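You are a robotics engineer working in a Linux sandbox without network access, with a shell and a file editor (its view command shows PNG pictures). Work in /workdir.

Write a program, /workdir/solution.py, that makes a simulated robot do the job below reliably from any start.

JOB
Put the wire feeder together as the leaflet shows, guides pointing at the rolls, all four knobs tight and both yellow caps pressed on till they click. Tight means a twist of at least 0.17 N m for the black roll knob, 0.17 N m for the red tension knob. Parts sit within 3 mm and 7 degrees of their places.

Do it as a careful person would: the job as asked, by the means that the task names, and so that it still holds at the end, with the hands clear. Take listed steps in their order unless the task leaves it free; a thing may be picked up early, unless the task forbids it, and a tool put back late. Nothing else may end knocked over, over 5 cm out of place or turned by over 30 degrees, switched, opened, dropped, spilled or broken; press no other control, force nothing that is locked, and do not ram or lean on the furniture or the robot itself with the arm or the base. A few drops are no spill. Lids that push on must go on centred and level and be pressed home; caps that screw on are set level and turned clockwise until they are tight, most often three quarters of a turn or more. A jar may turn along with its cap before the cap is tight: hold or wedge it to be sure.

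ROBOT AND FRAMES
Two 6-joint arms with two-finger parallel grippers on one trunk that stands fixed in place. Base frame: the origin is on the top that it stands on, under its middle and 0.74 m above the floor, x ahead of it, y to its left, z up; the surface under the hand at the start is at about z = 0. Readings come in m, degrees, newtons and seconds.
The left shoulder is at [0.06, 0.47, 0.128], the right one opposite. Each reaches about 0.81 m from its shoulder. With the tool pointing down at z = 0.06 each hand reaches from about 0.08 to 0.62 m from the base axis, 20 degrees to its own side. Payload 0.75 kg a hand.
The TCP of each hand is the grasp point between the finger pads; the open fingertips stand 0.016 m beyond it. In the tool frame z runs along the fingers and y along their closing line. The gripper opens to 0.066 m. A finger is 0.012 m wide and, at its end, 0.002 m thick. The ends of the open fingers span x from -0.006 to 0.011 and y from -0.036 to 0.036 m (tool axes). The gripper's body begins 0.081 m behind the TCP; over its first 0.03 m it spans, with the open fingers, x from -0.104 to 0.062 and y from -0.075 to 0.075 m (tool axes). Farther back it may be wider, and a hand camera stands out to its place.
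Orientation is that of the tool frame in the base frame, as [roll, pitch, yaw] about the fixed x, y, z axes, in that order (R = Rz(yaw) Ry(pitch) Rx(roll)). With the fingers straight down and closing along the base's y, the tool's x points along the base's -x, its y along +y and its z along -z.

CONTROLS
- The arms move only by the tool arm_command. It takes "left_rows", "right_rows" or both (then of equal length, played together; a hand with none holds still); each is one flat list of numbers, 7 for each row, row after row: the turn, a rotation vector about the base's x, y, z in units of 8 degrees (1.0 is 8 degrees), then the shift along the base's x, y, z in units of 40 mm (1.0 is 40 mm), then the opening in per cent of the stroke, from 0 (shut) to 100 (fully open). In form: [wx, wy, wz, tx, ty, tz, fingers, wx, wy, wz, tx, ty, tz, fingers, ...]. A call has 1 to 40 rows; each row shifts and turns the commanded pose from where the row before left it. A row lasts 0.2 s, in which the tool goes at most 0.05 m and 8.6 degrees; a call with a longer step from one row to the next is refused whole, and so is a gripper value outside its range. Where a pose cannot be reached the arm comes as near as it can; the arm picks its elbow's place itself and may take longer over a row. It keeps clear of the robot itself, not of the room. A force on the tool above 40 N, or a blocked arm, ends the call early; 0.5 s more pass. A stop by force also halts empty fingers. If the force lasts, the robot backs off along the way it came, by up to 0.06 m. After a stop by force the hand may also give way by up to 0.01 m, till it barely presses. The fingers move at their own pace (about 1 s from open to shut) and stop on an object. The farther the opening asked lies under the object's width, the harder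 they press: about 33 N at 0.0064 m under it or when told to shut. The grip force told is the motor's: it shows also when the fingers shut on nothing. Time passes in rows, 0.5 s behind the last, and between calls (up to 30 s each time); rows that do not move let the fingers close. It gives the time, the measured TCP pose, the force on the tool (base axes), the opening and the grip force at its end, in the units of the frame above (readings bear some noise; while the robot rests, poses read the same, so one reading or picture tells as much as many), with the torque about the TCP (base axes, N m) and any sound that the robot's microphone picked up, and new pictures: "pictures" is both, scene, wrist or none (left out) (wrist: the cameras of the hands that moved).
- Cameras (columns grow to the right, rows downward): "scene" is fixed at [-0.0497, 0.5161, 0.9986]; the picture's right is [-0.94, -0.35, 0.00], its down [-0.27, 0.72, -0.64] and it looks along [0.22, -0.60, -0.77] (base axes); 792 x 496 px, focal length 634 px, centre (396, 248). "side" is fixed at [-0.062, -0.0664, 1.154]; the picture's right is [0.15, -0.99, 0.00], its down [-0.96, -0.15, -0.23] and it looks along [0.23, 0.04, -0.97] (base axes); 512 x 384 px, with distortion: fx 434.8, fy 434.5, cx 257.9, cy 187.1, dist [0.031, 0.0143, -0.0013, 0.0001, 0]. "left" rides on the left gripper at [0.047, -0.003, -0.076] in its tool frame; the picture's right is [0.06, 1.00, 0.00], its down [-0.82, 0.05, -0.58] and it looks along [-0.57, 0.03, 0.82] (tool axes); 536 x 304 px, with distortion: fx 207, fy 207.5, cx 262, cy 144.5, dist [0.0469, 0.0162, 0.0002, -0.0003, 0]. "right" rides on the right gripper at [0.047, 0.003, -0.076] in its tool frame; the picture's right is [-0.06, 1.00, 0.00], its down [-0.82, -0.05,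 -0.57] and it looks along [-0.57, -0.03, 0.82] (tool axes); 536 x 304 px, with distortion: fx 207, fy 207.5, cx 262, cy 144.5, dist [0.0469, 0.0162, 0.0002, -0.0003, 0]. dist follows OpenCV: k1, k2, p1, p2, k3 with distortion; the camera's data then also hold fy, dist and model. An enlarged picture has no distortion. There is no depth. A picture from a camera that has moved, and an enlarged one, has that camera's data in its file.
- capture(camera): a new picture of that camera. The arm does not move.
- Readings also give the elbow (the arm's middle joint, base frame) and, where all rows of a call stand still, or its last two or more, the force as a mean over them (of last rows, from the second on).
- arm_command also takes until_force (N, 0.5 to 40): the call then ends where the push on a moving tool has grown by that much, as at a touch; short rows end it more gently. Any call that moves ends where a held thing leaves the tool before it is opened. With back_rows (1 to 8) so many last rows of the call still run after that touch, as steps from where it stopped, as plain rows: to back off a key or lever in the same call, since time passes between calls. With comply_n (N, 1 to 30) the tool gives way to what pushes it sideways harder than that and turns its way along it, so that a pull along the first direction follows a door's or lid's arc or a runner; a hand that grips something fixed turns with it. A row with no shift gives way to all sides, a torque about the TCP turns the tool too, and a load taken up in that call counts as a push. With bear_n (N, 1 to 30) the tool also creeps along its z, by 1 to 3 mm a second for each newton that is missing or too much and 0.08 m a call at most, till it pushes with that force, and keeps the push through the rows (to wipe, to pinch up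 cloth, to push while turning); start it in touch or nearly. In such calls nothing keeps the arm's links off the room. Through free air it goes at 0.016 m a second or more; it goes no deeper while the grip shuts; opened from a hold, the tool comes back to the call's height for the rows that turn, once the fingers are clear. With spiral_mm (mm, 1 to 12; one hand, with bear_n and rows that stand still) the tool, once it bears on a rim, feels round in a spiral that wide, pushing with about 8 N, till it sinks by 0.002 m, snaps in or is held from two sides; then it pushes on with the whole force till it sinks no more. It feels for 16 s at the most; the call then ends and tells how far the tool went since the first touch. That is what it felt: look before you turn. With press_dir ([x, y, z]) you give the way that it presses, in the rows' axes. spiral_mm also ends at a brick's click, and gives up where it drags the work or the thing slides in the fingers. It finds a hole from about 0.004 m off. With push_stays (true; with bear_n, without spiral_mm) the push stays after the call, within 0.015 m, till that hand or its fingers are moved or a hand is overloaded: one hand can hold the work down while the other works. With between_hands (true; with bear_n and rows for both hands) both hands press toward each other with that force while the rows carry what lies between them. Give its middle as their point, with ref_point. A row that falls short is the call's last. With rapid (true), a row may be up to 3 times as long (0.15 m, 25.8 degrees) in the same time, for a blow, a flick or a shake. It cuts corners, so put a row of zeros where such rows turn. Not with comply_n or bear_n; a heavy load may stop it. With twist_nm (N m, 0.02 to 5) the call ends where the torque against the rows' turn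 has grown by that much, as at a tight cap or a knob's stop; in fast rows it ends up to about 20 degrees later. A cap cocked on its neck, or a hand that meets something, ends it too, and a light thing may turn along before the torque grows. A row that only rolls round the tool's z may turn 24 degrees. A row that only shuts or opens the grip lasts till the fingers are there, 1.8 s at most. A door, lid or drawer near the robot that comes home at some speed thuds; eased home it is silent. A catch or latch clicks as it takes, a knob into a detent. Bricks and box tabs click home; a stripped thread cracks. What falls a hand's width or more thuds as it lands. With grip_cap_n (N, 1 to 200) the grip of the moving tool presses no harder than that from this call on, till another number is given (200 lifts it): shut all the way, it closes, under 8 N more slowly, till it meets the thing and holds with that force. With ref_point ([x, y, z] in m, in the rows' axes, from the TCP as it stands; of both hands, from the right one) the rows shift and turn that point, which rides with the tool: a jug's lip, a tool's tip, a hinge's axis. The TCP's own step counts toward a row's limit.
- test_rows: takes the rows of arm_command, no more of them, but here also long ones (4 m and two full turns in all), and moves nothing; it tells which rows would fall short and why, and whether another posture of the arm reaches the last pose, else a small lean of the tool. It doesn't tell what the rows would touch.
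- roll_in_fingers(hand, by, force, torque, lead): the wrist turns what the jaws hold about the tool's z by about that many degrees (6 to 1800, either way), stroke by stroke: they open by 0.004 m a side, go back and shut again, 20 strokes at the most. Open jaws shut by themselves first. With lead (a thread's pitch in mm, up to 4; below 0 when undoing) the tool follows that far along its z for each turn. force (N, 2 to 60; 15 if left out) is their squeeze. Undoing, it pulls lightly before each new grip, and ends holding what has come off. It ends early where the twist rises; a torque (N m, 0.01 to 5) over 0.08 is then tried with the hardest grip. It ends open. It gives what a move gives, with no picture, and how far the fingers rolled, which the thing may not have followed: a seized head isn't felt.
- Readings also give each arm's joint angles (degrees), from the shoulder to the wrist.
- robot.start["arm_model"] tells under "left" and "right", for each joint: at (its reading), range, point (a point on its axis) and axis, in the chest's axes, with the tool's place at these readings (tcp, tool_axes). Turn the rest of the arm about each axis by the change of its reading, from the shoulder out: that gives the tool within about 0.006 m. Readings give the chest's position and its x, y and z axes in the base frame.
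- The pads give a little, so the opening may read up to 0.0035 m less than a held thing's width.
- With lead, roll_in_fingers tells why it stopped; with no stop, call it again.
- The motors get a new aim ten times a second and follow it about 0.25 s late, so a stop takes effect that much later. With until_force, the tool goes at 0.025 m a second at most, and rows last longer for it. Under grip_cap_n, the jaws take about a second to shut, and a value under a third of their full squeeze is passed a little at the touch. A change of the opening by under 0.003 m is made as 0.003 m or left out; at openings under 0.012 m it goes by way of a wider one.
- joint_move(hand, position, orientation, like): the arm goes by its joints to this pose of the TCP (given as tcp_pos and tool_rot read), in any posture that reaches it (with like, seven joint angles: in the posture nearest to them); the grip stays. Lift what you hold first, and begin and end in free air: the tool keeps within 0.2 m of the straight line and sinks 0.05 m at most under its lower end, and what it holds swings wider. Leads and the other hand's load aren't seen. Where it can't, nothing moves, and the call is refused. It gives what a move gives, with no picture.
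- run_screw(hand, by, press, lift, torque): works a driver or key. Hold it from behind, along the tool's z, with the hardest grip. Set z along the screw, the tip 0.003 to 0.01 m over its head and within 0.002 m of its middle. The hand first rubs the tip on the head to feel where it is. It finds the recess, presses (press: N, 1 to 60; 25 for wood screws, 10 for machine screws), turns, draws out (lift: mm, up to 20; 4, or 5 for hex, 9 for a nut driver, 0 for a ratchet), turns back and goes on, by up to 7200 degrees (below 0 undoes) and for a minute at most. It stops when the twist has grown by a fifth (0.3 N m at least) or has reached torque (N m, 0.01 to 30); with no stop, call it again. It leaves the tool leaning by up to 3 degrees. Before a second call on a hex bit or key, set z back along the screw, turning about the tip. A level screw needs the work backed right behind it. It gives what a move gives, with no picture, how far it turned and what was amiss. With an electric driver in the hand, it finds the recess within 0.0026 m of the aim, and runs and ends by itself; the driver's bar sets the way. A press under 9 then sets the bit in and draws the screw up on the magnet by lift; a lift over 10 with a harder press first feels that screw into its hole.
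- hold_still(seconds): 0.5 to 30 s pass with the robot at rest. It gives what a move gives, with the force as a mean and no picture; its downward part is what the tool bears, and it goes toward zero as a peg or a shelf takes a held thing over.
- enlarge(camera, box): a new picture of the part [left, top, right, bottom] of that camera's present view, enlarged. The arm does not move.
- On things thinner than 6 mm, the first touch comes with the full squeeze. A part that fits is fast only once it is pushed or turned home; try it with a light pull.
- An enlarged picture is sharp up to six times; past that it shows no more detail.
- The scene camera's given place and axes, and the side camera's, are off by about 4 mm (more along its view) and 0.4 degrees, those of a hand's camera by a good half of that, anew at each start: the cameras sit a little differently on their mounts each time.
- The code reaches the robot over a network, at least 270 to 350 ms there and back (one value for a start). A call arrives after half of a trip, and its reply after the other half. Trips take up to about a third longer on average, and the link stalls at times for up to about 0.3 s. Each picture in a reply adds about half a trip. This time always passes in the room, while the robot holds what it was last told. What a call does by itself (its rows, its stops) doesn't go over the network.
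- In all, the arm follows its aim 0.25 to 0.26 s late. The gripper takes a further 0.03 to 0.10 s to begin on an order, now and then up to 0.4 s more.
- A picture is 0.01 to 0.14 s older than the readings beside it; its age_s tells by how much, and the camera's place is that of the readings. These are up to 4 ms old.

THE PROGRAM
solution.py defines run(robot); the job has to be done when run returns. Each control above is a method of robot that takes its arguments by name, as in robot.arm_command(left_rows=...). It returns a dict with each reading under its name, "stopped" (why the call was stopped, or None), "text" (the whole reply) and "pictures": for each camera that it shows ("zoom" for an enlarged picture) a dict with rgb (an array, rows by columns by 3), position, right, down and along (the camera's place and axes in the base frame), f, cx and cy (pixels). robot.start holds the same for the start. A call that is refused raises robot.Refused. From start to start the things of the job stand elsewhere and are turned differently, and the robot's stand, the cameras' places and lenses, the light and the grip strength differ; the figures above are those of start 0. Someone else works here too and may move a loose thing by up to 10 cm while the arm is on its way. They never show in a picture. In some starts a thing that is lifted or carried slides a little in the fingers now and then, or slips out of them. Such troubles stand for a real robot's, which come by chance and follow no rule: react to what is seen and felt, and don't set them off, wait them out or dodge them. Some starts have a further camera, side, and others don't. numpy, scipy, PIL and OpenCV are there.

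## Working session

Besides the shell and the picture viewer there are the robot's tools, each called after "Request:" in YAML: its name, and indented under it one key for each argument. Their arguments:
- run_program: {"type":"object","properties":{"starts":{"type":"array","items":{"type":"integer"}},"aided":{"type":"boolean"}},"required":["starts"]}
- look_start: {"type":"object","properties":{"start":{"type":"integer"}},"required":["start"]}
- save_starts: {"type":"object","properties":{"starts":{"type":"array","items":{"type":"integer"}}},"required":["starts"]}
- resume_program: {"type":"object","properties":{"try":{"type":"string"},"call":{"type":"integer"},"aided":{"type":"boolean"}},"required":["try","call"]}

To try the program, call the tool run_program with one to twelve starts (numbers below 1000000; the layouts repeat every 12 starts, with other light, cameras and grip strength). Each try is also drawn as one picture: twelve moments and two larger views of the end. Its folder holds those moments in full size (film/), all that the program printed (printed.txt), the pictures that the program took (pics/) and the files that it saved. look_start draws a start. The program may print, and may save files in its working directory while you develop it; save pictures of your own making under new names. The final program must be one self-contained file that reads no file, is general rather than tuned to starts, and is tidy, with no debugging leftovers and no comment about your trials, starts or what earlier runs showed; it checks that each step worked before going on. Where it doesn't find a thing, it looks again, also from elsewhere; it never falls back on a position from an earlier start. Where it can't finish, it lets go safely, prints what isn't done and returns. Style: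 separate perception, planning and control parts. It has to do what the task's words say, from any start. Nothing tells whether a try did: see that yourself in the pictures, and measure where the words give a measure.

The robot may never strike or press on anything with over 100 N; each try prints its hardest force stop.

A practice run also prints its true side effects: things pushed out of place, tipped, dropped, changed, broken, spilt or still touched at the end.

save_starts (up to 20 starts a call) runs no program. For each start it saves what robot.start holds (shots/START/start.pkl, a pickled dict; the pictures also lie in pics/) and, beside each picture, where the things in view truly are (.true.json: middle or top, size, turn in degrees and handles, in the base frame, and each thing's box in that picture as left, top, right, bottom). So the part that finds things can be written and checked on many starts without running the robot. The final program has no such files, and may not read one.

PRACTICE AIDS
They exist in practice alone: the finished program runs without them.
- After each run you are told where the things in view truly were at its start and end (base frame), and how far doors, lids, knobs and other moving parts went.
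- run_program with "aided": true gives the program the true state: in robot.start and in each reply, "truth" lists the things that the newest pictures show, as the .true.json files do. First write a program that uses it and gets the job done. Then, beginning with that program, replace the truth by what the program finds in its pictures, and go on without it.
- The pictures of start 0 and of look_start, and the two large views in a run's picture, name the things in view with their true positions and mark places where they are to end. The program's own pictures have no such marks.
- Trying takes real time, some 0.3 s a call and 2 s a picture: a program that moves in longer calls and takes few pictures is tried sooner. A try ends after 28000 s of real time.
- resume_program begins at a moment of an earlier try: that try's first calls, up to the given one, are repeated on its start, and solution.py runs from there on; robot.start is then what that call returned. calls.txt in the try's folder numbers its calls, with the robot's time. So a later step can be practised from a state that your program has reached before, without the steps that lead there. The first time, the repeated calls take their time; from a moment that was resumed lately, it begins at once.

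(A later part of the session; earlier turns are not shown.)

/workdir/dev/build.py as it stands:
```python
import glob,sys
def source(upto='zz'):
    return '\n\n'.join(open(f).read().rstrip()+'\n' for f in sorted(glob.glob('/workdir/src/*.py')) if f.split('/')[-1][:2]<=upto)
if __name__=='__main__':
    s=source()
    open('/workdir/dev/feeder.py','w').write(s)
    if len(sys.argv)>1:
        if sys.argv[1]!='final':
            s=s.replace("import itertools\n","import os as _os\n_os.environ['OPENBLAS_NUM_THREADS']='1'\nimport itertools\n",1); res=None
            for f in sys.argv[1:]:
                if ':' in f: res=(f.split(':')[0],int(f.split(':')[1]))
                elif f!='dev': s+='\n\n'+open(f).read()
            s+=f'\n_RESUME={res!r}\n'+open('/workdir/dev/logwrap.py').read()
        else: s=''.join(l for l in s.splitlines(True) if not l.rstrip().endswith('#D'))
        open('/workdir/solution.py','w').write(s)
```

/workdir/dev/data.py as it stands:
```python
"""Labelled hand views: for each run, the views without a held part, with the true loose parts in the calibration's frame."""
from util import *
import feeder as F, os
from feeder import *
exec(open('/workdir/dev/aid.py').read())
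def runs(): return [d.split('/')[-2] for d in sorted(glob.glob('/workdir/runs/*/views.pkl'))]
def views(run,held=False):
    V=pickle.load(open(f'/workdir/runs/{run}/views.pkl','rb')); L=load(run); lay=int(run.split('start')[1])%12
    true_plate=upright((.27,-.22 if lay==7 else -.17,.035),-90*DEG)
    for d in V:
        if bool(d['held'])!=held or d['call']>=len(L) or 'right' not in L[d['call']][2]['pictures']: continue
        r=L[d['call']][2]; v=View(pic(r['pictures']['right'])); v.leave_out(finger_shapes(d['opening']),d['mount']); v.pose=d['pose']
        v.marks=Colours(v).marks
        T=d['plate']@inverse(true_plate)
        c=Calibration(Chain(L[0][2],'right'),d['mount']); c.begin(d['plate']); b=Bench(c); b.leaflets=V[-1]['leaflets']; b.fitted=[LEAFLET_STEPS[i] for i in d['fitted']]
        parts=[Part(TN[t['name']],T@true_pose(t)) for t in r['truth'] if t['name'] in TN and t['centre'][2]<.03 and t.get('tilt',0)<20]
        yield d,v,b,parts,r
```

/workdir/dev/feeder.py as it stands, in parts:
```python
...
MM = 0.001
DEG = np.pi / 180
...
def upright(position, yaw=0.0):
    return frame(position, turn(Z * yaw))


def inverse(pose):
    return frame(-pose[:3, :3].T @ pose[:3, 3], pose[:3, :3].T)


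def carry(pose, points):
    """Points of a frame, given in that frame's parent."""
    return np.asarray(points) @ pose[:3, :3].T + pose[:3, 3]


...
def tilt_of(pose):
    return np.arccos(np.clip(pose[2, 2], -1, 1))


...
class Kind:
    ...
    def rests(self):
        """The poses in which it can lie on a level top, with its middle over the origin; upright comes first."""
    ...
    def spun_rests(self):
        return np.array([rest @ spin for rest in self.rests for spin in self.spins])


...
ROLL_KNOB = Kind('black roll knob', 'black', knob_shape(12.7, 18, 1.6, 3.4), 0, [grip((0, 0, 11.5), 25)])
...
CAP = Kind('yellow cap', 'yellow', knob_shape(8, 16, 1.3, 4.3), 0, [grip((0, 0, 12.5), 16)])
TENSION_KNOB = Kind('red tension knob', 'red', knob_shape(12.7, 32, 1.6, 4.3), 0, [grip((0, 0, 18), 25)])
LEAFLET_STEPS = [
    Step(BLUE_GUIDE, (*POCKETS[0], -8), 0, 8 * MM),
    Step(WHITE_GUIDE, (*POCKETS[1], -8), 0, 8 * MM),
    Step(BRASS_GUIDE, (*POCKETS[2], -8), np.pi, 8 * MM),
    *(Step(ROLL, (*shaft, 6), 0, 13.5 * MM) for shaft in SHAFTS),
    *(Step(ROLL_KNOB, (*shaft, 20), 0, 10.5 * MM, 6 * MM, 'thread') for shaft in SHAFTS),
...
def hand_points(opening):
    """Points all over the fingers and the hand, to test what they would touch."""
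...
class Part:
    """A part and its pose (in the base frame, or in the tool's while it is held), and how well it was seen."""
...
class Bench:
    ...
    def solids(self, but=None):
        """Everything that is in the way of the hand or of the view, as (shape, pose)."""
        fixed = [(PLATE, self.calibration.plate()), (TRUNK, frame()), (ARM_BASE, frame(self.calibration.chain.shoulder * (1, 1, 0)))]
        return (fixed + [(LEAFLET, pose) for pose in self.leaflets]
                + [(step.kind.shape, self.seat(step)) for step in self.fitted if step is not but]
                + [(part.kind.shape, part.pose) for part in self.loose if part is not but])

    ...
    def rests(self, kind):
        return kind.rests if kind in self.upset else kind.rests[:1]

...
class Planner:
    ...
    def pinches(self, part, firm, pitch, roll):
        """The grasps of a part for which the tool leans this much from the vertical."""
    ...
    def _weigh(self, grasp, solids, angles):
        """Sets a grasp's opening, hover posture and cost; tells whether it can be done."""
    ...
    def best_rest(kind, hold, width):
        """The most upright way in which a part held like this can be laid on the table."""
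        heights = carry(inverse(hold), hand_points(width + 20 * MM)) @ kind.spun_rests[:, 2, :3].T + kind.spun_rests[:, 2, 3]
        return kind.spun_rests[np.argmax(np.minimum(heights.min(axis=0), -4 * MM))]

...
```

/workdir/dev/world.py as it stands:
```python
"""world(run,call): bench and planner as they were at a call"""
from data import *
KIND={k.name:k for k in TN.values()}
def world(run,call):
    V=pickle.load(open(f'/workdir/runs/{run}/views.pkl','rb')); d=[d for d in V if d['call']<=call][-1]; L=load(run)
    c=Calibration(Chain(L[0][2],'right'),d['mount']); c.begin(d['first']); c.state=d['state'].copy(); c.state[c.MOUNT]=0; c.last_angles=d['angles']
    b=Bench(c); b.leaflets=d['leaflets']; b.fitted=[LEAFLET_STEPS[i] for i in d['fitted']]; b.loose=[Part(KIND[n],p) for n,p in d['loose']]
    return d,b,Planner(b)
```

```bash
cd /workdir && cat dev/seg.py; python3 dev/seg.py 019_start29 462 70 'fit|t=' | cut -c1-170
```

```text
"""seg.py RUN call [n]: prints out.txt from the step that begins at that call"""
import sys,re
ls=open(f'/workdir/runs/{sys.argv[1]}/out.txt').read().splitlines()
i=next((k for k,l in enumerate(ls) if l.startswith('=====') and l.endswith(' '+sys.argv[2])),0)
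skip=sys.argv[4] if len(sys.argv)>4 else r'fit |again|seated'
out=[l for l in ls[i:] if not re.match(r'\s*('+skip+')',l)]
a,b=(map(int,sys.argv[3].split(':')) if ':' in sys.argv[3] else (0,int(sys.argv[3])))
print('\n'.join(re.sub(r'\s+',' ',l)[:150] for l in out[a:b]))
===== yellow cap (outlet side) call 462
 again yellow cap 0.13 1.0 0.93 0.38 [ 0.3 -0.2 0.3]
 again yellow cap 0.14 1.0 0.94 0.65 [ 1.5 0.3 -0.3]
 again yellow cap 0.13 1.0 0.93 0.57 [-0.5 -0.6 -0. ]
 grasp [ 344.8 -330.5 17.5] lean 0 q [ 26.7 2. 122.4 -4.9 53.5 32.6] open 40.0 cost 10.84
 width 14.399999999999999 33.0
 held 0.4 113 [ 0. 5.1 -0. ] [-2.8 -0.2 -2.7]
 set down at [ 356. -348.1 7.7] 90.0
 no fit 0.0 0
 held 0.39 110 [-0. 0.4 -0. ] [-0.1 0. 0.2]
 down [-0.2 -1. 2.3]
 no fit 0.0 0
 again yellow cap 0.14 1.0 0.9 0.52 [-2.2 -1.2 -0. ]
 no fit 0.0 0
 again yellow cap 0.14 1.0 0.9 0.54 [ 0.5 -0. 0. ]
 grasp [ 356.6 -354.6 17.5] lean 0 q [ 21.9 2. 122.4 -4.8 53.4 81.4] open 40.0 cost 9.52
 width 14.8 33.2
 no fit 0.0 0
 held 0.48 87 [ 0. 0.2 -0. ] [-0.6 -0.1 0.1]
 set down at [ 364. -361.9 7.7] 90.0
 no fit 0.0 0
 held 0.52 87 [-0. 0.3 -0. ] [0. 0. 0.1]
 down [ 3.2 1.8 -0.2]
 no fit 0.0 0
 again yellow cap 0.15 1.0 0.87 0.55 [0.4 1.1 0. ]
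 no fit 0.0 0
 again yellow cap 0.14 1.0 0.9 0.53 [ 0.2 -0. 0. ]
 grasp [ 362.4 -349.6 17.5] lean 0 q [ 22.3 3.2 120.8 -4.8 53.8 82.8] open 40.0 cost 9.51
 width 14.8 33.3
 no fit 0.0 0
 held 0.58 84 [ 0. 0.2 -0. ] [-0.2 -0.1 -0.2]
 set down at [ 364. -361.9 7.7] 90.0
 no fit 0.0 0
 held 0.52 83 [-0. -0.5 -0. ] [ 0.3 0.1 -0.5]
 down [-0.5 -0.1 0.3]
 no fit 0.0 0
 again yellow cap 0.15 1.0 0.88 0.53 [3.5 2.5 0. ]
 no fit 0.0 0
 again yellow cap 0.14 1.0 0.88 0.55 [-0. 0.6 0. ]
 grasp [ 361.5 -349.4 17.5] lean 0 q [ 22.3 3.1 121. -4.8 53.8 83.2] open 40.0 cost 9.51
 width 14.8 32.8
 no fit 0.0 0
 held 0.45 92 [ 0. 0.6 -0. ] [-2. -0.1 0.1]
 set down at [ 364. -361.9 7.7] 90.0
 no fit 0.0 0
 held 0.46 93 [-0. 0. -0.] [-0.1 0.1 0.2]
 down [-0.1 0.6 -0.1]
 no fit 0.0 0
 again yellow cap 0.15 1.0 0.87 0.52 [0.3 1.3 0. ]
 no fit 0.0 0
 again yellow cap 0.13 1.0 0.89 0.53 [0. 0.2 0. ]
 grasp [ 358.7 -350.3 17.5] lean 0 q [ 22.4 2.6 121.6 -4.8 53.6 82.8] open 40.0 cost 9.51
 width 14.8 33.2
 no fit 0.0 0
 held 0.47 87 [0. 0.4 0. ] [-1. -0.1 0.1]
 set down at [ 364. -361.9 7.7] 90.0
 no fit 0.0 0
 held 0.5 88 [-0. -0.3 0. ] [ 0.4 0.1 -0.5]
 down [2.8 0.7 0.3]
 no fit 0.0 0
 again yellow cap 0.15 1.0 0.91 0.57 [-0.4 0.6 0. ]
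yellow cap (outlet side): the part cannot be taken up in a way that fits
 SETBACK at call 553
 no fit 0.0 0
===== yellow cap (outlet side) call 557
 no fit 0.0 0
 again yellow cap 0.13 1.0 0.94 0.53 [0.2 0. 0. ]
 grasp [ 361.1 -351. 17.5] lean 0 q [ 22.2 2.9 121.2 -4.8 53.7 84.1] open 40.0 cost 9.51
 width 14.8 33.3
 no fit 0.0 0
```

```bash
cd /workdir && python3 dev/seg.py 019_start46 430 70 'fit|t=' | cut -c1-170; python3 dev/t16.py 019 | tail -12
```

```text
===== yellow cap (outlet side) call 430
 no fit 0.61 11
 again yellow cap 0.13 1.0 0.91 0.68 [-2. -0.6 0. ]
 grasp [ 502.2 -157.4 17.6] lean 12 q [ 37.7 35.3 71.1 -9. 64.5 -142.5] open 26.0 cost 15.0
 width 14.7 30.8
 no fit 0.0 4
 held 0.54 90 [-0. 0.4 -0. ] [ 0.3 -0. -1.5]
 set down at [ 442. -280. 7.7] 90.0
 no fit 0.75 28
 held 0.71 85 [-0. -0.2 0. ] [-0.3 0. 0.4]
 down [0.3 0.4 0.7]
 no fit 0.8 37
 again yellow cap 0.14 1.0 0.93 0.64 [0.2 0.3 0. ]
 again yellow cap 0.13 1.0 0.91 0.68 [-0.3 0.2 0. ]
 grasp [ 453.1 -279.2 17.5] lean 0 q [ 25.7 21.4 93.7 -0.9 65. -157.9] open 40.0 cost 9.53
 width 14.7 31.2
 held 0.69 85 [-0. 0.2 -0. ] [-0.1 0. -0.5]
 set down at [ 443.1 -276. 7.7] 90.0
 no fit 0.66 20
 held 0.68 99 [-0. -0.2 -0. ] [ 0.1 0. -0.2]
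 down [-0. 0.9 0.6]
 again yellow cap 0.14 1.0 0.85 0.72 [0.6 0. 0. ]
 again yellow cap 0.14 1.0 0.86 0.71 [-0. 0.2 0. ]
 grasp [ 453.1 -280.4 17.5] lean 0 q [ 25.6 21.2 94. -0.9 64.9 -128.4] open 40.0 cost 9.51
 width 14.7 30.8
 no fit 0.0 9
 held 0.65 84 [ 0. -0.2 0. ] [ 0. -0. -0.4]
 set down at [ 443.1 -276. 7.7] 90.0
 no fit 0.7 10
 held 0.69 84 [-0. -0.2 -0. ] [ 0. 0. -0.1]
 down [ 0.3 -0.9 0.4]
 again yellow cap 0.14 1.0 0.84 0.71 [0.5 0.4 0. ]
 again yellow cap 0.14 1.0 0.88 0.69 [-0.2 0. 0. ]
 grasp [ 453.2 -282. 17.5] lean 0 q [ 25.4 21.1 94.2 -0.9 64.8 -127.6] open 40.0 cost 9.51
 width 14.7 31.2
 no fit 0.6 11
 held 0.66 101 [ 0. -0.2 -0. ] [-0.5 0. -1.1]
 set down at [ 443.1 -276. 7.7] 90.0
 no fit 0.79 10
 held 0.69 100 [ 0. -0. -0.] [ 0. 0. -0.]
 down [-0.1 1. 0.8]
 again yellow cap 0.14 1.0 0.83 0.7 [0.6 0.1 0. ]
 again yellow cap 0.13 1.0 0.86 0.68 [0.1 0.2 0. ]
 grasp [ 453.2 -280.1 17.5] lean 0 q [ 25.6 21.2 94.1 -0.9 64.8 -128.3] open 40.0 cost 9.51
 width 14.7 31.0
 no fit 0.66 29
 held 0.65 101 [-0. -0.3 -0. ] [-0.2 0. -0.9]
 set down at [ 443.1 -276. 7.7] 90.0
 no fit 0.0 9
 held 0.67 100 [ 0. 0.3 -0. ] [ 0. -0. 0.1]
 down [0.7 0.7 0.8]
 again yellow cap 0.14 1.0 0.86 0.72 [0.3 0.7 0. ]
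yellow cap (outlet side): the part cannot be taken up in a way that fits
 SETBACK at call 516
===== yellow cap (outlet side) call 520
 again yellow cap 0.14 1.0 0.85 0.72 [0.3 0.1 0. ]
 grasp [ 454. -280. 17.5] lean 0 q [ 25.6 21.3 94. -0.9 64.9 -128.5] open 40.0 cost 9.51
 width 14.6 30.6
 no fit 0.63 10
 held 0.68 83 [-0. 0. -0.] [-0.6 0. -0.1]
 set down at [ 443.1 -276. 7.7] 90.0
 no fit 0.67 28
 held 0.68 83 [-0. -0.1 -0. ] [ 0.1 0. -0.2]
 down [ 0.2 -1.7 0.1]
 again yellow cap 0.14 1.0 0.83 0.71 [1.4 1.4 0. ]
 no fit 0.65 38
 again yellow cap 0.13 1.0 0.88 0.7 [-0. -0. 0.]
 grasp [ 454.1 -281.9 17.5] lean 0 q [ 25.4 21.2 94. -0.9 64.9 -128.1] open 40.0 cost 9.51
 width 14.9 30.7
 no fit 0.72 10
143
[[ 5.8  9.2 10.7 16.3 20.5 21.6 23.1]
 [27.4 29.5 32.8 38.6 43.1 44.5 45.5]
 [ 0.2  0.3  0.6  2.4  5.1  6.   6.1]]
[(np.float64(5.8), '019_start48', 179), (np.float64(8.8), '019_start46', 290), (np.float64(9.9), '019_start29', 258), (np.float64(10.1), '019_start25', 187), (np.float64(10.1), '019_start46', 324), (np.float64(10.4), '019_start26', 337)]
[[ 0.   0.1  0.4  1.   2.7  3.3  3.4]
 [22.4 22.7 23.5 26.9 30.7 32.1 33.2]]
```

```bash
cd /workdir && cat dev/world.py; cat src/25_hand.py; cat dev/drop.py; cat dev/logwrap.py; cat dev/ed.py
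```

```text
"""world(run,call): bench and planner as they were at a call"""
from data import *
KIND={k.name:k for k in TN.values()}
def world(run,call):
    V=pickle.load(open(f'/workdir/runs/{run}/views.pkl','rb')); d=[d for d in V if d['call']<=call][-1]; L=load(run)
    c=Calibration(Chain(L[0][2],'right'),d['mount']); c.begin(d['first']); c.state=d['state'].copy(); c.state[c.MOUNT]=0; c.last_angles=d['angles']
    b=Bench(c); b.leaflets=d['leaflets']; b.fitted=[LEAFLET_STEPS[i] for i in d['fitted']]; b.loose=[Part(KIND[n],p) for n,p in d['loose']]
    return d,b,Planner(b)
# =============================================================================
# The robot's own shapes (millimetres; the hand in its tool frame)
# =============================================================================

PAD_MIDDLE = np.array([2.6, 0, 0]) * MM
PINCH = np.array([1.5, 0, 8]) * MM
FINGERS_DOWN = frame(rotation=turn(X * np.pi))
FULL_OPENING = 66 * MM
ARM_BASE = (Solid().turned((0, 0, 0), Z, [(0, 108), (10, 108)], edges=False)
            .turned((0, 0, 0), Z, [(10, 62), (70, 78), (160, 78)], edges=False)
            .box((-200, -55, 0), (0, 55, 60), edges=False))
TRUNK = (Solid().turned((0, 0, 0), Z, [(0, 47), (40, 47), (95, 32)], edges=False)
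         .turned((0, 0, 60), unit(np.array([-0.3, 0, 1])), [(0, 22), (600, 22)], edges=False))


def finger_shapes(opening):
    """The two fingers; their edges are the lines that stand out in the hand camera's pictures."""
    shape = Solid(1.5)
    for side in (-1, 1):
        def place(points):
            return (np.array(points) + (0, opening / 2 / MM, 0)) * (1, side, 1) + PAD_MIDDLE / MM
        shape.block(place([(-36.0, 8.6, -70), (-4.6, 0, 16), (-36.0, 36.0, -70), (-4.6, 3.3, 16),
                           (23.3, 8.6, -70), (4.6, 0, 16), (23.3, 36.0, -70), (4.6, 3.3, 16)]), edges=False)
        shape.block(place(list(itertools.product((-36, 25), (24, 44), (-70, -43)))), edges=False)
        for line in ([(4.97, 3.89, 14.92), (11.40, 15.12, -14.60)], [(3.8, -0.06, 16), (-3.8, -0.06, 16)],
                     [(-5.40, 0.13, 14.17), (-26.96, 6.17, -45)]):
            shape.line_mark(*place(line), X)
    return shape


@cache
def hand_points(opening):
    """Points all over the fingers and the hand, to test what they would touch."""
    finger = []
    for z in (16, 12, 7, 2, -4, -12, -22, -32):
        back = 16 - z
        finger += itertools.product(np.linspace(-5 - 0.36 * back, 5 + 0.22 * back, 3 + back // 12), (0, 3.5 + 0.38 * back), [z])
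    finger += itertools.product((-36, -16, 5, 25), (6, 25, 44), (-43, -70, -111))
    finger = np.array(finger) + (PAD_MIDDLE + opening / 2 * Y) / MM
    body = [*itertools.product((-104, -75), (-25, 0, 25), (-80, -115, -150)), *itertools.product((62,), (-20, 20), (-70, -111)),
            *itertools.product((-35, 35), (-35, 35), (-150, -190, -230))]
    return np.concatenate([finger, finger * (1, -1, 1), body]) * MM
# ---- practice only: lets chosen parts fall, to exercise the recovery
_send=Arm.send; _DROP={}
def _dropping_send(self,steps,**options):
    hand=FITTER.hand
    if not _DROP:
        st=self.robot.start; T=st.get('truth',[])
        special=any((t['name']=='black roll knob' and t['centre'][0]>.46 and t['centre'][1]>.07) or (t['name']=='white wire guide' and abs(t['centre'][0]-.302)<.005 and abs(t['centre'][1]+.04)<.015) for t in T)
        rng=np.random.default_rng(int(1e4*abs(sum(st['right_tcp_pos']))))
        _DROP.update(rng=rng,steps={} if special else {LEAFLET_STEPS[i]:int(rng.integers(0,3)) for i in rng.choice(13,N_DROPS,replace=False)})
        print('# drops',{str(k):v for k,v in _DROP['steps'].items()})
    step=(FITTER.open_steps() or [None])[0]; steps=np.reshape(steps,(-1,6))
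    if self is hand.arm and hand.held and step in _DROP['steps'] and len(steps)>3 and not options:
        _DROP['steps'][step]-=1
        if _DROP['steps'][step]<0:
            del _DROP['steps'][step]
            k=int(_DROP['rng'].integers(2,len(steps)-1)); a=100*(self.opening+8*MM)/FULL_OPENING
            rows=np.c_[steps[:,:3]/self.ROW_TURN,steps[:,3:]/self.ROW_SHIFT,np.zeros(len(steps))][:k+2]; rows[k:,6]=a
            self.robot.arm_command(right_rows=rows.ravel().tolist())
            r=self.robot.arm_command(right_rows=[0.0]*7); r['stopped']='the held thing left the tool (practice)'
            print('  DROPPED at',np.array(r['right_tcp_pos'])/MM,'call',len(self.robot.log)-1); self._take(r); return self.stopped
    return _send(self,steps,**options)
Arm.send=_dropping_send
N_DROPS=2

# ---- development wrapper ----
import pickle as _pk, time as _tm, traceback as _tb, cv2 as _cv
class _Log:
    def __init__(s, robot):
        s._r=robot; s.Refused=robot.Refused; s.log=[]; s._old=[]
        if _RESUME:
            s._old=_pk.load(open(f'/workdir/runs/{_RESUME[0]}/log.pkl','rb'))[:_RESUME[1]+1]; s.start=s._replay('start')
        else: s.start=robot.start; s._add('start',{},robot.start)
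    def _replay(s,name):
        e=s._old.pop(0); s.log.append(e); assert e[0]==name,(len(s.log),e[0],name)
        if 'refused' in e[2]: raise s.Refused(e[2]['refused'])
        return {**e[2],'pictures':{c:{**p,'rgb':_cv.imdecode(np.frombuffer(p['png'],np.uint8),1)} for c,p in e[2]['pictures'].items()}}
    def _add(s,name,kw,r):
        q={k:v for k,v in r.items() if k!='pictures'}
        q['pictures']={c:{**{k:v for k,v in p.items() if k!='rgb'},'png':_cv.imencode('.png',p['rgb'])[1].tobytes()} for c,p in r.get('pictures',{}).items()}
        s.log.append((name,kw,q))
    def __getattr__(s,name):
        def g(**kw):
            if s._old: return s._replay(name)
            try: r=getattr(s._r,name)(**kw)
            except s.Refused as e:
                s.log.append((name,kw,{'refused':str(e),'pictures':{}})); raise
            s._add(name,kw,r); return r
        return g
_VIEWS=[]; _take_in=Bench.take_in
def _logged_take_in(self,picture,angles,opening,held=None,**kw):
    v=_take_in(self,picture,angles,opening,held,**kw); c=self.calibration
    if not kw: _VIEWS.append(dict(call=len(LOG.log)-1,pose=v.pose,tool=c.tool(angles),mount=c.mount(),plate=c.plate(),opening=opening,angles=angles,held=held and (held.kind.name,held.pose),
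        fitted=[LEAFLET_STEPS.index(x) for x in self.fitted],leaflets=self.leaflets,state=c.state,first=c.first_plate,loose=[(p.kind.name,p.pose) for p in self.loose]))
    return v
Bench.take_in=_logged_take_in
_run=run
def run(robot):
    global LOG
    L=LOG=_Log(robot); t0=_tm.time(); _cv.setNumThreads(1)
    import sys as _sys
    _so=_sys.stdout; _sys.stdout=open('out.txt','w',buffering=1)
    try: _run(L)
    except Exception: print(_tb.format_exc()); print(_tb.format_exc()[-600:],file=_so)
    finally:
        _sys.stdout.close(); _sys.stdout=_so
        print('real time',round(_tm.time()-t0),'cpu',round(_tm.process_time()),'calls',len(L.log))
        _pk.dump(L.log,open('log.pkl','wb')); _pk.dump(_VIEWS,open('views.pkl','wb'))
import glob
def path(f): return glob.glob(f'/workdir/src/{f}*')[0] if '/' not in f else f
def sub(f,a,b,cnt=1):
    f=path(f); s=open(f).read(); assert a in s,(f,a); open(f,'w').write(s.replace(a,b,cnt))
def between(f,a,b,new):
    f=path(f); s=open(f).read(); i=s.index(a); j=s.index(b,i) if b else len(s); open(f,'w').write(s[:i]+new+s[j:])
```

```bash
cd /workdir && cat src/60_arm.py src/50_kinematics.py
```

```text
# =============================================================================
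# Control: the arm
# =============================================================================

class Setback(Exception):
    """A move didn't work out; the step is taken up again after a fresh look."""


class Arm:
    """Moves one arm and its fingers, and keeps its latest readings.

    Every move counts from where the arm is measured to be, which takes out its sag. A joint trails
    its command by its SLACK, so one that changes direction is given that much ahead.
    """

    ROW_TURN, ROW_ROLL, ROW_SHIFT = 8 * DEG, 23 * DEG, 40 * MM
    SLACK = np.array([0.12, 0.58, 0.45, 0.12, 0.2, 0.2]) * DEG
    STIFFNESS = 2.3 / MM
    STILL = np.zeros(6)

    def __init__(self, robot, side):
        self.robot, self.side = robot, side
        self.chain = Chain(robot.start, side)
        self.aperture = 100.0
        self.commanded_axis = None
        self.sounds = []
        self._take(robot.start)

    def _take(self, reply):
        self.reply = reply
        pose = frame(self.reading('tcp_pos'), Rotation.from_euler('xyz', self.reading('tool_rot') * DEG).as_matrix())
        self.angles = self.chain.solve(pose, self.chain.angles(self.reading('joint angles')))[0]
        self.opening = float(self.reading('grip_width'))
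        self.load, self.twist = self.reading('ft_force')[2], self.reading('ft_torque')[2]
        shortfall = reply.get(f'{self.side} hand out of reach, approached as far as the arm can', '')
        self.stopped = reply['stopped'] or (shortfall if 'would meet' in shortfall else None)
        if self.commanded_axis is None or self.stopped:
            self.commanded_axis, self.trailing = pose[:3, 2], np.zeros(6)
        if reply.get('heard'):
            self.sounds.append(str(reply['heard']))
        if reply.get('heard') or self.stopped: print('   >>', reply.get('heard'), '|', self.stopped)  #D

    def reading(self, name):
        return np.array(self.reply[f'{self.side}_{name}'], float)

    def picture(self):
        return self.robot.capture(camera=self.side)['pictures'][self.side]

    def send(self, steps, **options):
        """Plays steps of the tool (rotation vector and shift), one to a row; gives why it stopped, if it did."""
        steps = np.reshape(steps, (-1, 6))
        rows = np.c_[steps[:, :3] / self.ROW_TURN, steps[:, 3:] / self.ROW_SHIFT, np.full(len(steps), self.aperture)]
        try:
            reply = self.robot.arm_command(**{f'{self.side}_rows': rows.ravel().tolist()}, **options)
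        except self.robot.Refused as refusal:
            self.commanded_axis = self.chain.pose(self.angles)[:3, 2]
            raise Setback(f'a move was refused: {refusal}') from refusal
        for step in steps:
            self.commanded_axis = turn(step[:3]) @ self.commanded_axis
        self._take(reply)
        return self.stopped

    def follow(self, path, pace=1.0, **options):
        """Goes through a list of postures; gives why it stopped, if it did."""
        steps = []
        for start, end in zip([self.angles, *path], path):
            lead = np.clip(self.trailing + self.SLACK * (end - start) / (0.6 * DEG), -self.SLACK, self.SLACK) - self.trailing
            self.trailing += lead
            count, excess = 1, np.inf
            while excess > 1:
                poses = [self.chain.pose(angles) for angles in np.linspace(start, end, count + 1)]
                leg = np.array([step_between(*pair) for pair in zip(poses, poses[1:])])
                excess = max(np.linalg.norm(leg[:, :3], axis=1).max() / self.ROW_TURN,
                             np.linalg.norm(leg[:, 3:], axis=1).max() / (pace * self.ROW_SHIFT))
                count = max(count + 1, int(count * excess))
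            steps += [step_between(poses[0], self.chain.pose(start + lead)), *leg]
        steps.append(self.STILL)
        return next(filter(None, (self.send(steps[i:i + 40], **options) for i in range(0, len(steps), 40))), None)

    def roll(self, angle, sink=0.0, **options):
        """Turns the tool about its own axis, clockwise as seen from behind; gives why it stopped, if it did."""
        count = int(abs(angle) / self.ROW_ROLL) + 1
        return self.send([np.r_[self.commanded_axis * angle, -sink * Z] / count] * count, **options)

    def bear(self, force, rows, steps=(), **options):
        """Sinks for so many rows, until the tool bears down with this force, and keeps that up through the steps."""
        return self.send([self.STILL] * rows + list(steps), bear_n=force, press_dir=[0.0, 0.0, -1.0], **options)

    def set_opening(self, opening):
        """The opening that the fingers take during the next move."""
        self.aperture = float(np.clip(100 * opening / FULL_OPENING, 0, 100))

    def open(self, opening):
        """Opens the fingers; from a hold it first takes its push off them."""
        if self.aperture == 0:
            if self.load > 6:
                self.send([np.r_[0, 0, 0, (self.load - 3) / self.STIFFNESS * Z] / 2] * 2)
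            self.trailing = np.zeros(6)
        self.set_opening(opening)
        self.send([self.STILL])

    def shut(self, force=200):
        self.set_opening(0)
        self.send([self.STILL] * 2, grip_cap_n=force)

    def grips(self, width):
        return abs(self.opening + MM - width) < 4 * MM
# =============================================================================
# Planning: the arm's joints
# =============================================================================

class Chain:
    """The six turning joints of an arm, from the robot's own model.

    Angles are in radians and count in the right arm's sense; three joints of the left arm read the other way.
    """

    USED = [0, 1, 3, 4, 5, 6]

    def __init__(self, start, side):
        model = start['arm_model'][side]
        chest = frame(start['chest position'], np.transpose(start['chest axes']))
        self.senses = np.array([-1, 1, 1, -1, 1, -1]) if side == 'left' else np.ones(6)
        self.rest = self.angles(model['at'])
        self.limits = np.sort(np.column_stack([self.angles(end) for end in np.transpose(model['range'])]))
        self.points = carry(chest, np.array(model['point'])[self.USED])
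        self.axes = unit(np.array(model['axis'])[self.USED] @ chest[:3, :3].T) * self.senses[:, None]
        self.tool = chest @ frame(model['tcp'], Rotation.from_matrix(np.transpose(model['tool_axes'])).as_matrix())
        self.shoulder = self.points[1]
        upper, fore, hand = np.diff([*self.points[[1, 2, 4]], self.tool[:3, 3]], axis=0)
        self.upper_arm, self.forearm, self.hand = np.linalg.norm([upper, fore, hand], axis=1)
        self.crank = np.arctan2(np.cross(Z, upper) @ self.axes[1], upper[2]) - self.rest[1]

    def angles(self, readings):
        return np.array(readings)[self.USED] * DEG * self.senses

    def wrist(self, pose):
        """Where the wrist is, seen from the shoulder, when the tool has this pose."""
        return pose[:3, 3] - self.hand * pose[:3, 2] - self.shoulder

    def elbow_up(self, pose):
        """About the angles that give a pose within reach, with the elbow up."""
        wrist = self.wrist(pose)
        reach, upper, fore = np.linalg.norm(wrist), self.upper_arm, self.forearm
        slope = np.arccos(wrist[2] / reach)
        shoulder = slope - np.arccos((reach ** 2 + upper ** 2 - fore ** 2) / (2 * reach * upper)) - self.crank
        forearm = slope + np.arccos((reach ** 2 + fore ** 2 - upper ** 2) / (2 * reach * fore))
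        from_forearm = (turn(Z * heading(wrist)) @ turn(Y * forearm)).T @ pose[:3, :3]
        return np.array([heading(wrist), shoulder, forearm - shoulder, heading(from_forearm[:, 2]),
                         tilt_of(from_forearm), heading(from_forearm[2] * (-1, 1, 1))])

    def place(self, angles):
        """The tool's pose at these angles, and a point and the direction of each joint's axis."""
        moved, points, axes = np.eye(4), [], []
        for point, axis, angle in zip(self.points, self.axes, angles - self.rest):
            points.append(carry(moved, point))
            axes.append(moved[:3, :3] @ axis)
            rotation = turn(axis * angle)
            moved = moved @ frame(point - rotation @ point, rotation)
        return moved @ self.tool, np.array(points), np.array(axes)

    def pose(self, angles):
        return self.place(angles)[0]

    def slopes(self, angles):
        """The tool's pose, and its step for a small turn of each joint."""
        pose, points, axes = self.place(angles)
        return pose, np.c_[axes, np.cross(axes, pose[:3, 3] - points)].T

    def solve(self, pose, guess):
        """The angles near a guess that give a pose, and by how much (m or rad) they miss it."""
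        angles = np.array(guess, float)
        for _ in range(30):
            reached, slopes = self.slopes(angles)
            miss = step_between(reached, pose)
            if np.abs(miss).max() < 1e-5:
                break
            change = np.linalg.solve(slopes.T @ slopes + 1e-5 * np.eye(6), slopes.T @ miss)
            angles += change * min(1.0, 0.5 / np.abs(change).max())
        return angles, np.abs(miss).max()
```

```bash
cd /workdir && python3 dev/build.py && cat > dev/t18.py <<'E'
from world import *
d,b,p=world('019_start29',500)
print([ (x.kind.name,np.round(x.middle/MM),round(tilt_of(x.pose)/DEG)) for x in b.loose])
for kind in (CAP,ROLL_KNOB,TENSION_KNOB):
    print(kind.name,[round(tilt_of(r)/DEG) for r in kind.rests])
    step=[s for s in LEAFLET_STEPS if s.kind is kind][0]
    b.loose=[]
    for yaw in range(0,360,45):
        part=Part(kind,upright((0.364,-0.362,0),yaw*DEG)@kind.rests[1])
        out=[]
        for pitch in p.PITCHES:
            gs=list(p.pinches(part,True,pitch,0.0))
            r=[]
            for g in gs:
                ok=p._weigh(g,b.solids(),d['angles'])
                hs=(carry(inverse(g.hold), hand_points(g.width + 20 * MM)) @ kind.spun_rests[:, 2, :3].T + kind.spun_rests[:, 2, 3]).min(axis=0)[0]
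                if ok: r.append((round(tilt_of(p.best_rest(kind,g.hold,g.width))/DEG),-round(hs/MM,1),round(g.cost,1)))
            out.append((round(pitch/DEG),len(gs),min(r) if r else None))
        print(yaw,str(out[3:]).replace('np.float64',''))
E
cd dev && python3 t18.py
```

```text
[('red tension knob', array([ 196., -477.,   16.]), 0), ('red tension knob', array([ 247., -472.,   16.]), 0)]
yellow cap [0, 90, 180]
0 [(32, 4, (0, (-4.2), (1.0))), (42, 4, None), (48, 2, None), (54, 0, None)]
45 [(32, 4, (0, (-4.2), (0.2))), (42, 4, (0, (-4.7), (1.1))), (48, 2, None), (54, 0, None)]
90 [(32, 4, (0, (-4.2), (0.1))), (42, 4, (0, (-4.7), (0.2))), (48, 2, (0, (-8.0), (0.6))), (54, 0, None)]
135 [(32, 4, (90, (28.0), (1.0))), (42, 4, (0, (3.6), (2.1))), (48, 2, (0, (-8.0), (15.0))), (54, 0, None)]
180 [(32, 4, (90, (144.4), (0.3))), (42, 4, None), (48, 2, None), (54, 0, None)]
225 [(32, 4, (90, (144.4), (0.5))), (42, 4, (90, (175.1), (1.3))), (48, 2, None), (54, 0, None)]
270 [(32, 4, (90, (28.0), (21.4))), (42, 4, (90, (175.1), (0.6))), (48, 2, (90, (190.8), (0.6))), (54, 0, None)]
315 [(32, 4, (90, (28.0), (1.5))), (42, 4, (0, (3.6), (17.9))), (48, 2, (90, (190.8), (5.0))), (54, 0, None)]
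black roll knob [0, 90, 180]
0 [(32, 4, (90, (31.3), (1.2))), (42, 4, (90, (8.0), (19.5))), (48, 2, (90, (187.8), (5.8))), (54, 2, (90, (200.7), (9.6)))]
45 [(32, 4, None), (42, 4, None), (48, 2, None), (54, 2, None)]
90 [(32, 4, (0, (-1.5), (7.4))), (42, 4, (90, (8.0), (5.3))), (48, 2, (0, (-2.9), (22.1))), (54, 2, (90, (200.7), (1.1)))]
135 [(32, 4, (90, (143.0), (0.6))), (42, 4, (90, (172.6), (0.8))), (48, 2, (90, (187.8), (1.0))), (54, 2, (90, (200.7), (1.4)))]
180 [(32, 4, (90, (31.3), (1.4))), (42, 4, (90, (8.0), (2.3))), (48, 2, (0, (-2.9), (9.7))), (54, 2, (0, (-2.7), (17.2)))]
225 [(32, 4, None), (42, 4, None), (48, 2, None), (54, 2, None)]
270 [(32, 4, (0, (-1.5), (0.1))), (42, 4, (0, (-1.6), (0.1))), (48, 2, (0, (-2.9), (0.9))), (54, 2, (0, (-2.7), (1.2)))]
315 [(32, 4, (0, (-1.5), (0.3))), (42, 4, (0, (-1.6), (0.7))), (48, 2, (0, (-2.9), (1.1))), (54, 2, (0, (-2.7), (1.1)))]
red tension knob [0, 90, 180]
0 [(32, 4, (90, (24.8), (1.2))), (42, 4, (0, (1.5), (18.0))), (48, 2, (90, (181.3), (6.1))), (54, 2, (90, (194.2), (10.1)))]
45 [(32, 4, None), (42, 4, None), (48, 2, None), (54, 2, None)]
90 [(32, 4, (0, (-8.0), (7.1))), (42, 4, (0, (1.5), (5.2))), (48, 2, (0, (-9.4), (21.4))), (54, 2, (90, (194.2), (1.1)))]
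135 [(32, 4, (90, (136.5), (0.6))), (42, 4, (90, (166.1), (0.8))), (48, 2, (90, (181.3), (1.0))), (54, 2, (90, (194.2), (1.4)))]
180 [(32, 4, (90, (24.8), (1.3))), (42, 4, (0, (1.5), (2.3))), (48, 2, (0, (-9.4), (9.2))), (54, 2, (0, (-9.2), (17.2)))]
225 [(32, 4, None), (42, 4, None), (48, 2, None), (54, 2, None)]
270 [(32, 4, (0, (-8.0), (0.1))), (42, 4, (0, (-8.1), (0.1))), (48, 2, (0, (-9.4), (0.9))), (54, 2, (0, (-9.2), (1.2)))]
315 [(32, 4, (0, (-8.0), (0.3))), (42, 4, (0, (-8.1), (0.7))), (48, 2, (0, (-9.4), (1.1))), (54, 2, (0, (-9.2), (1.1)))]
```

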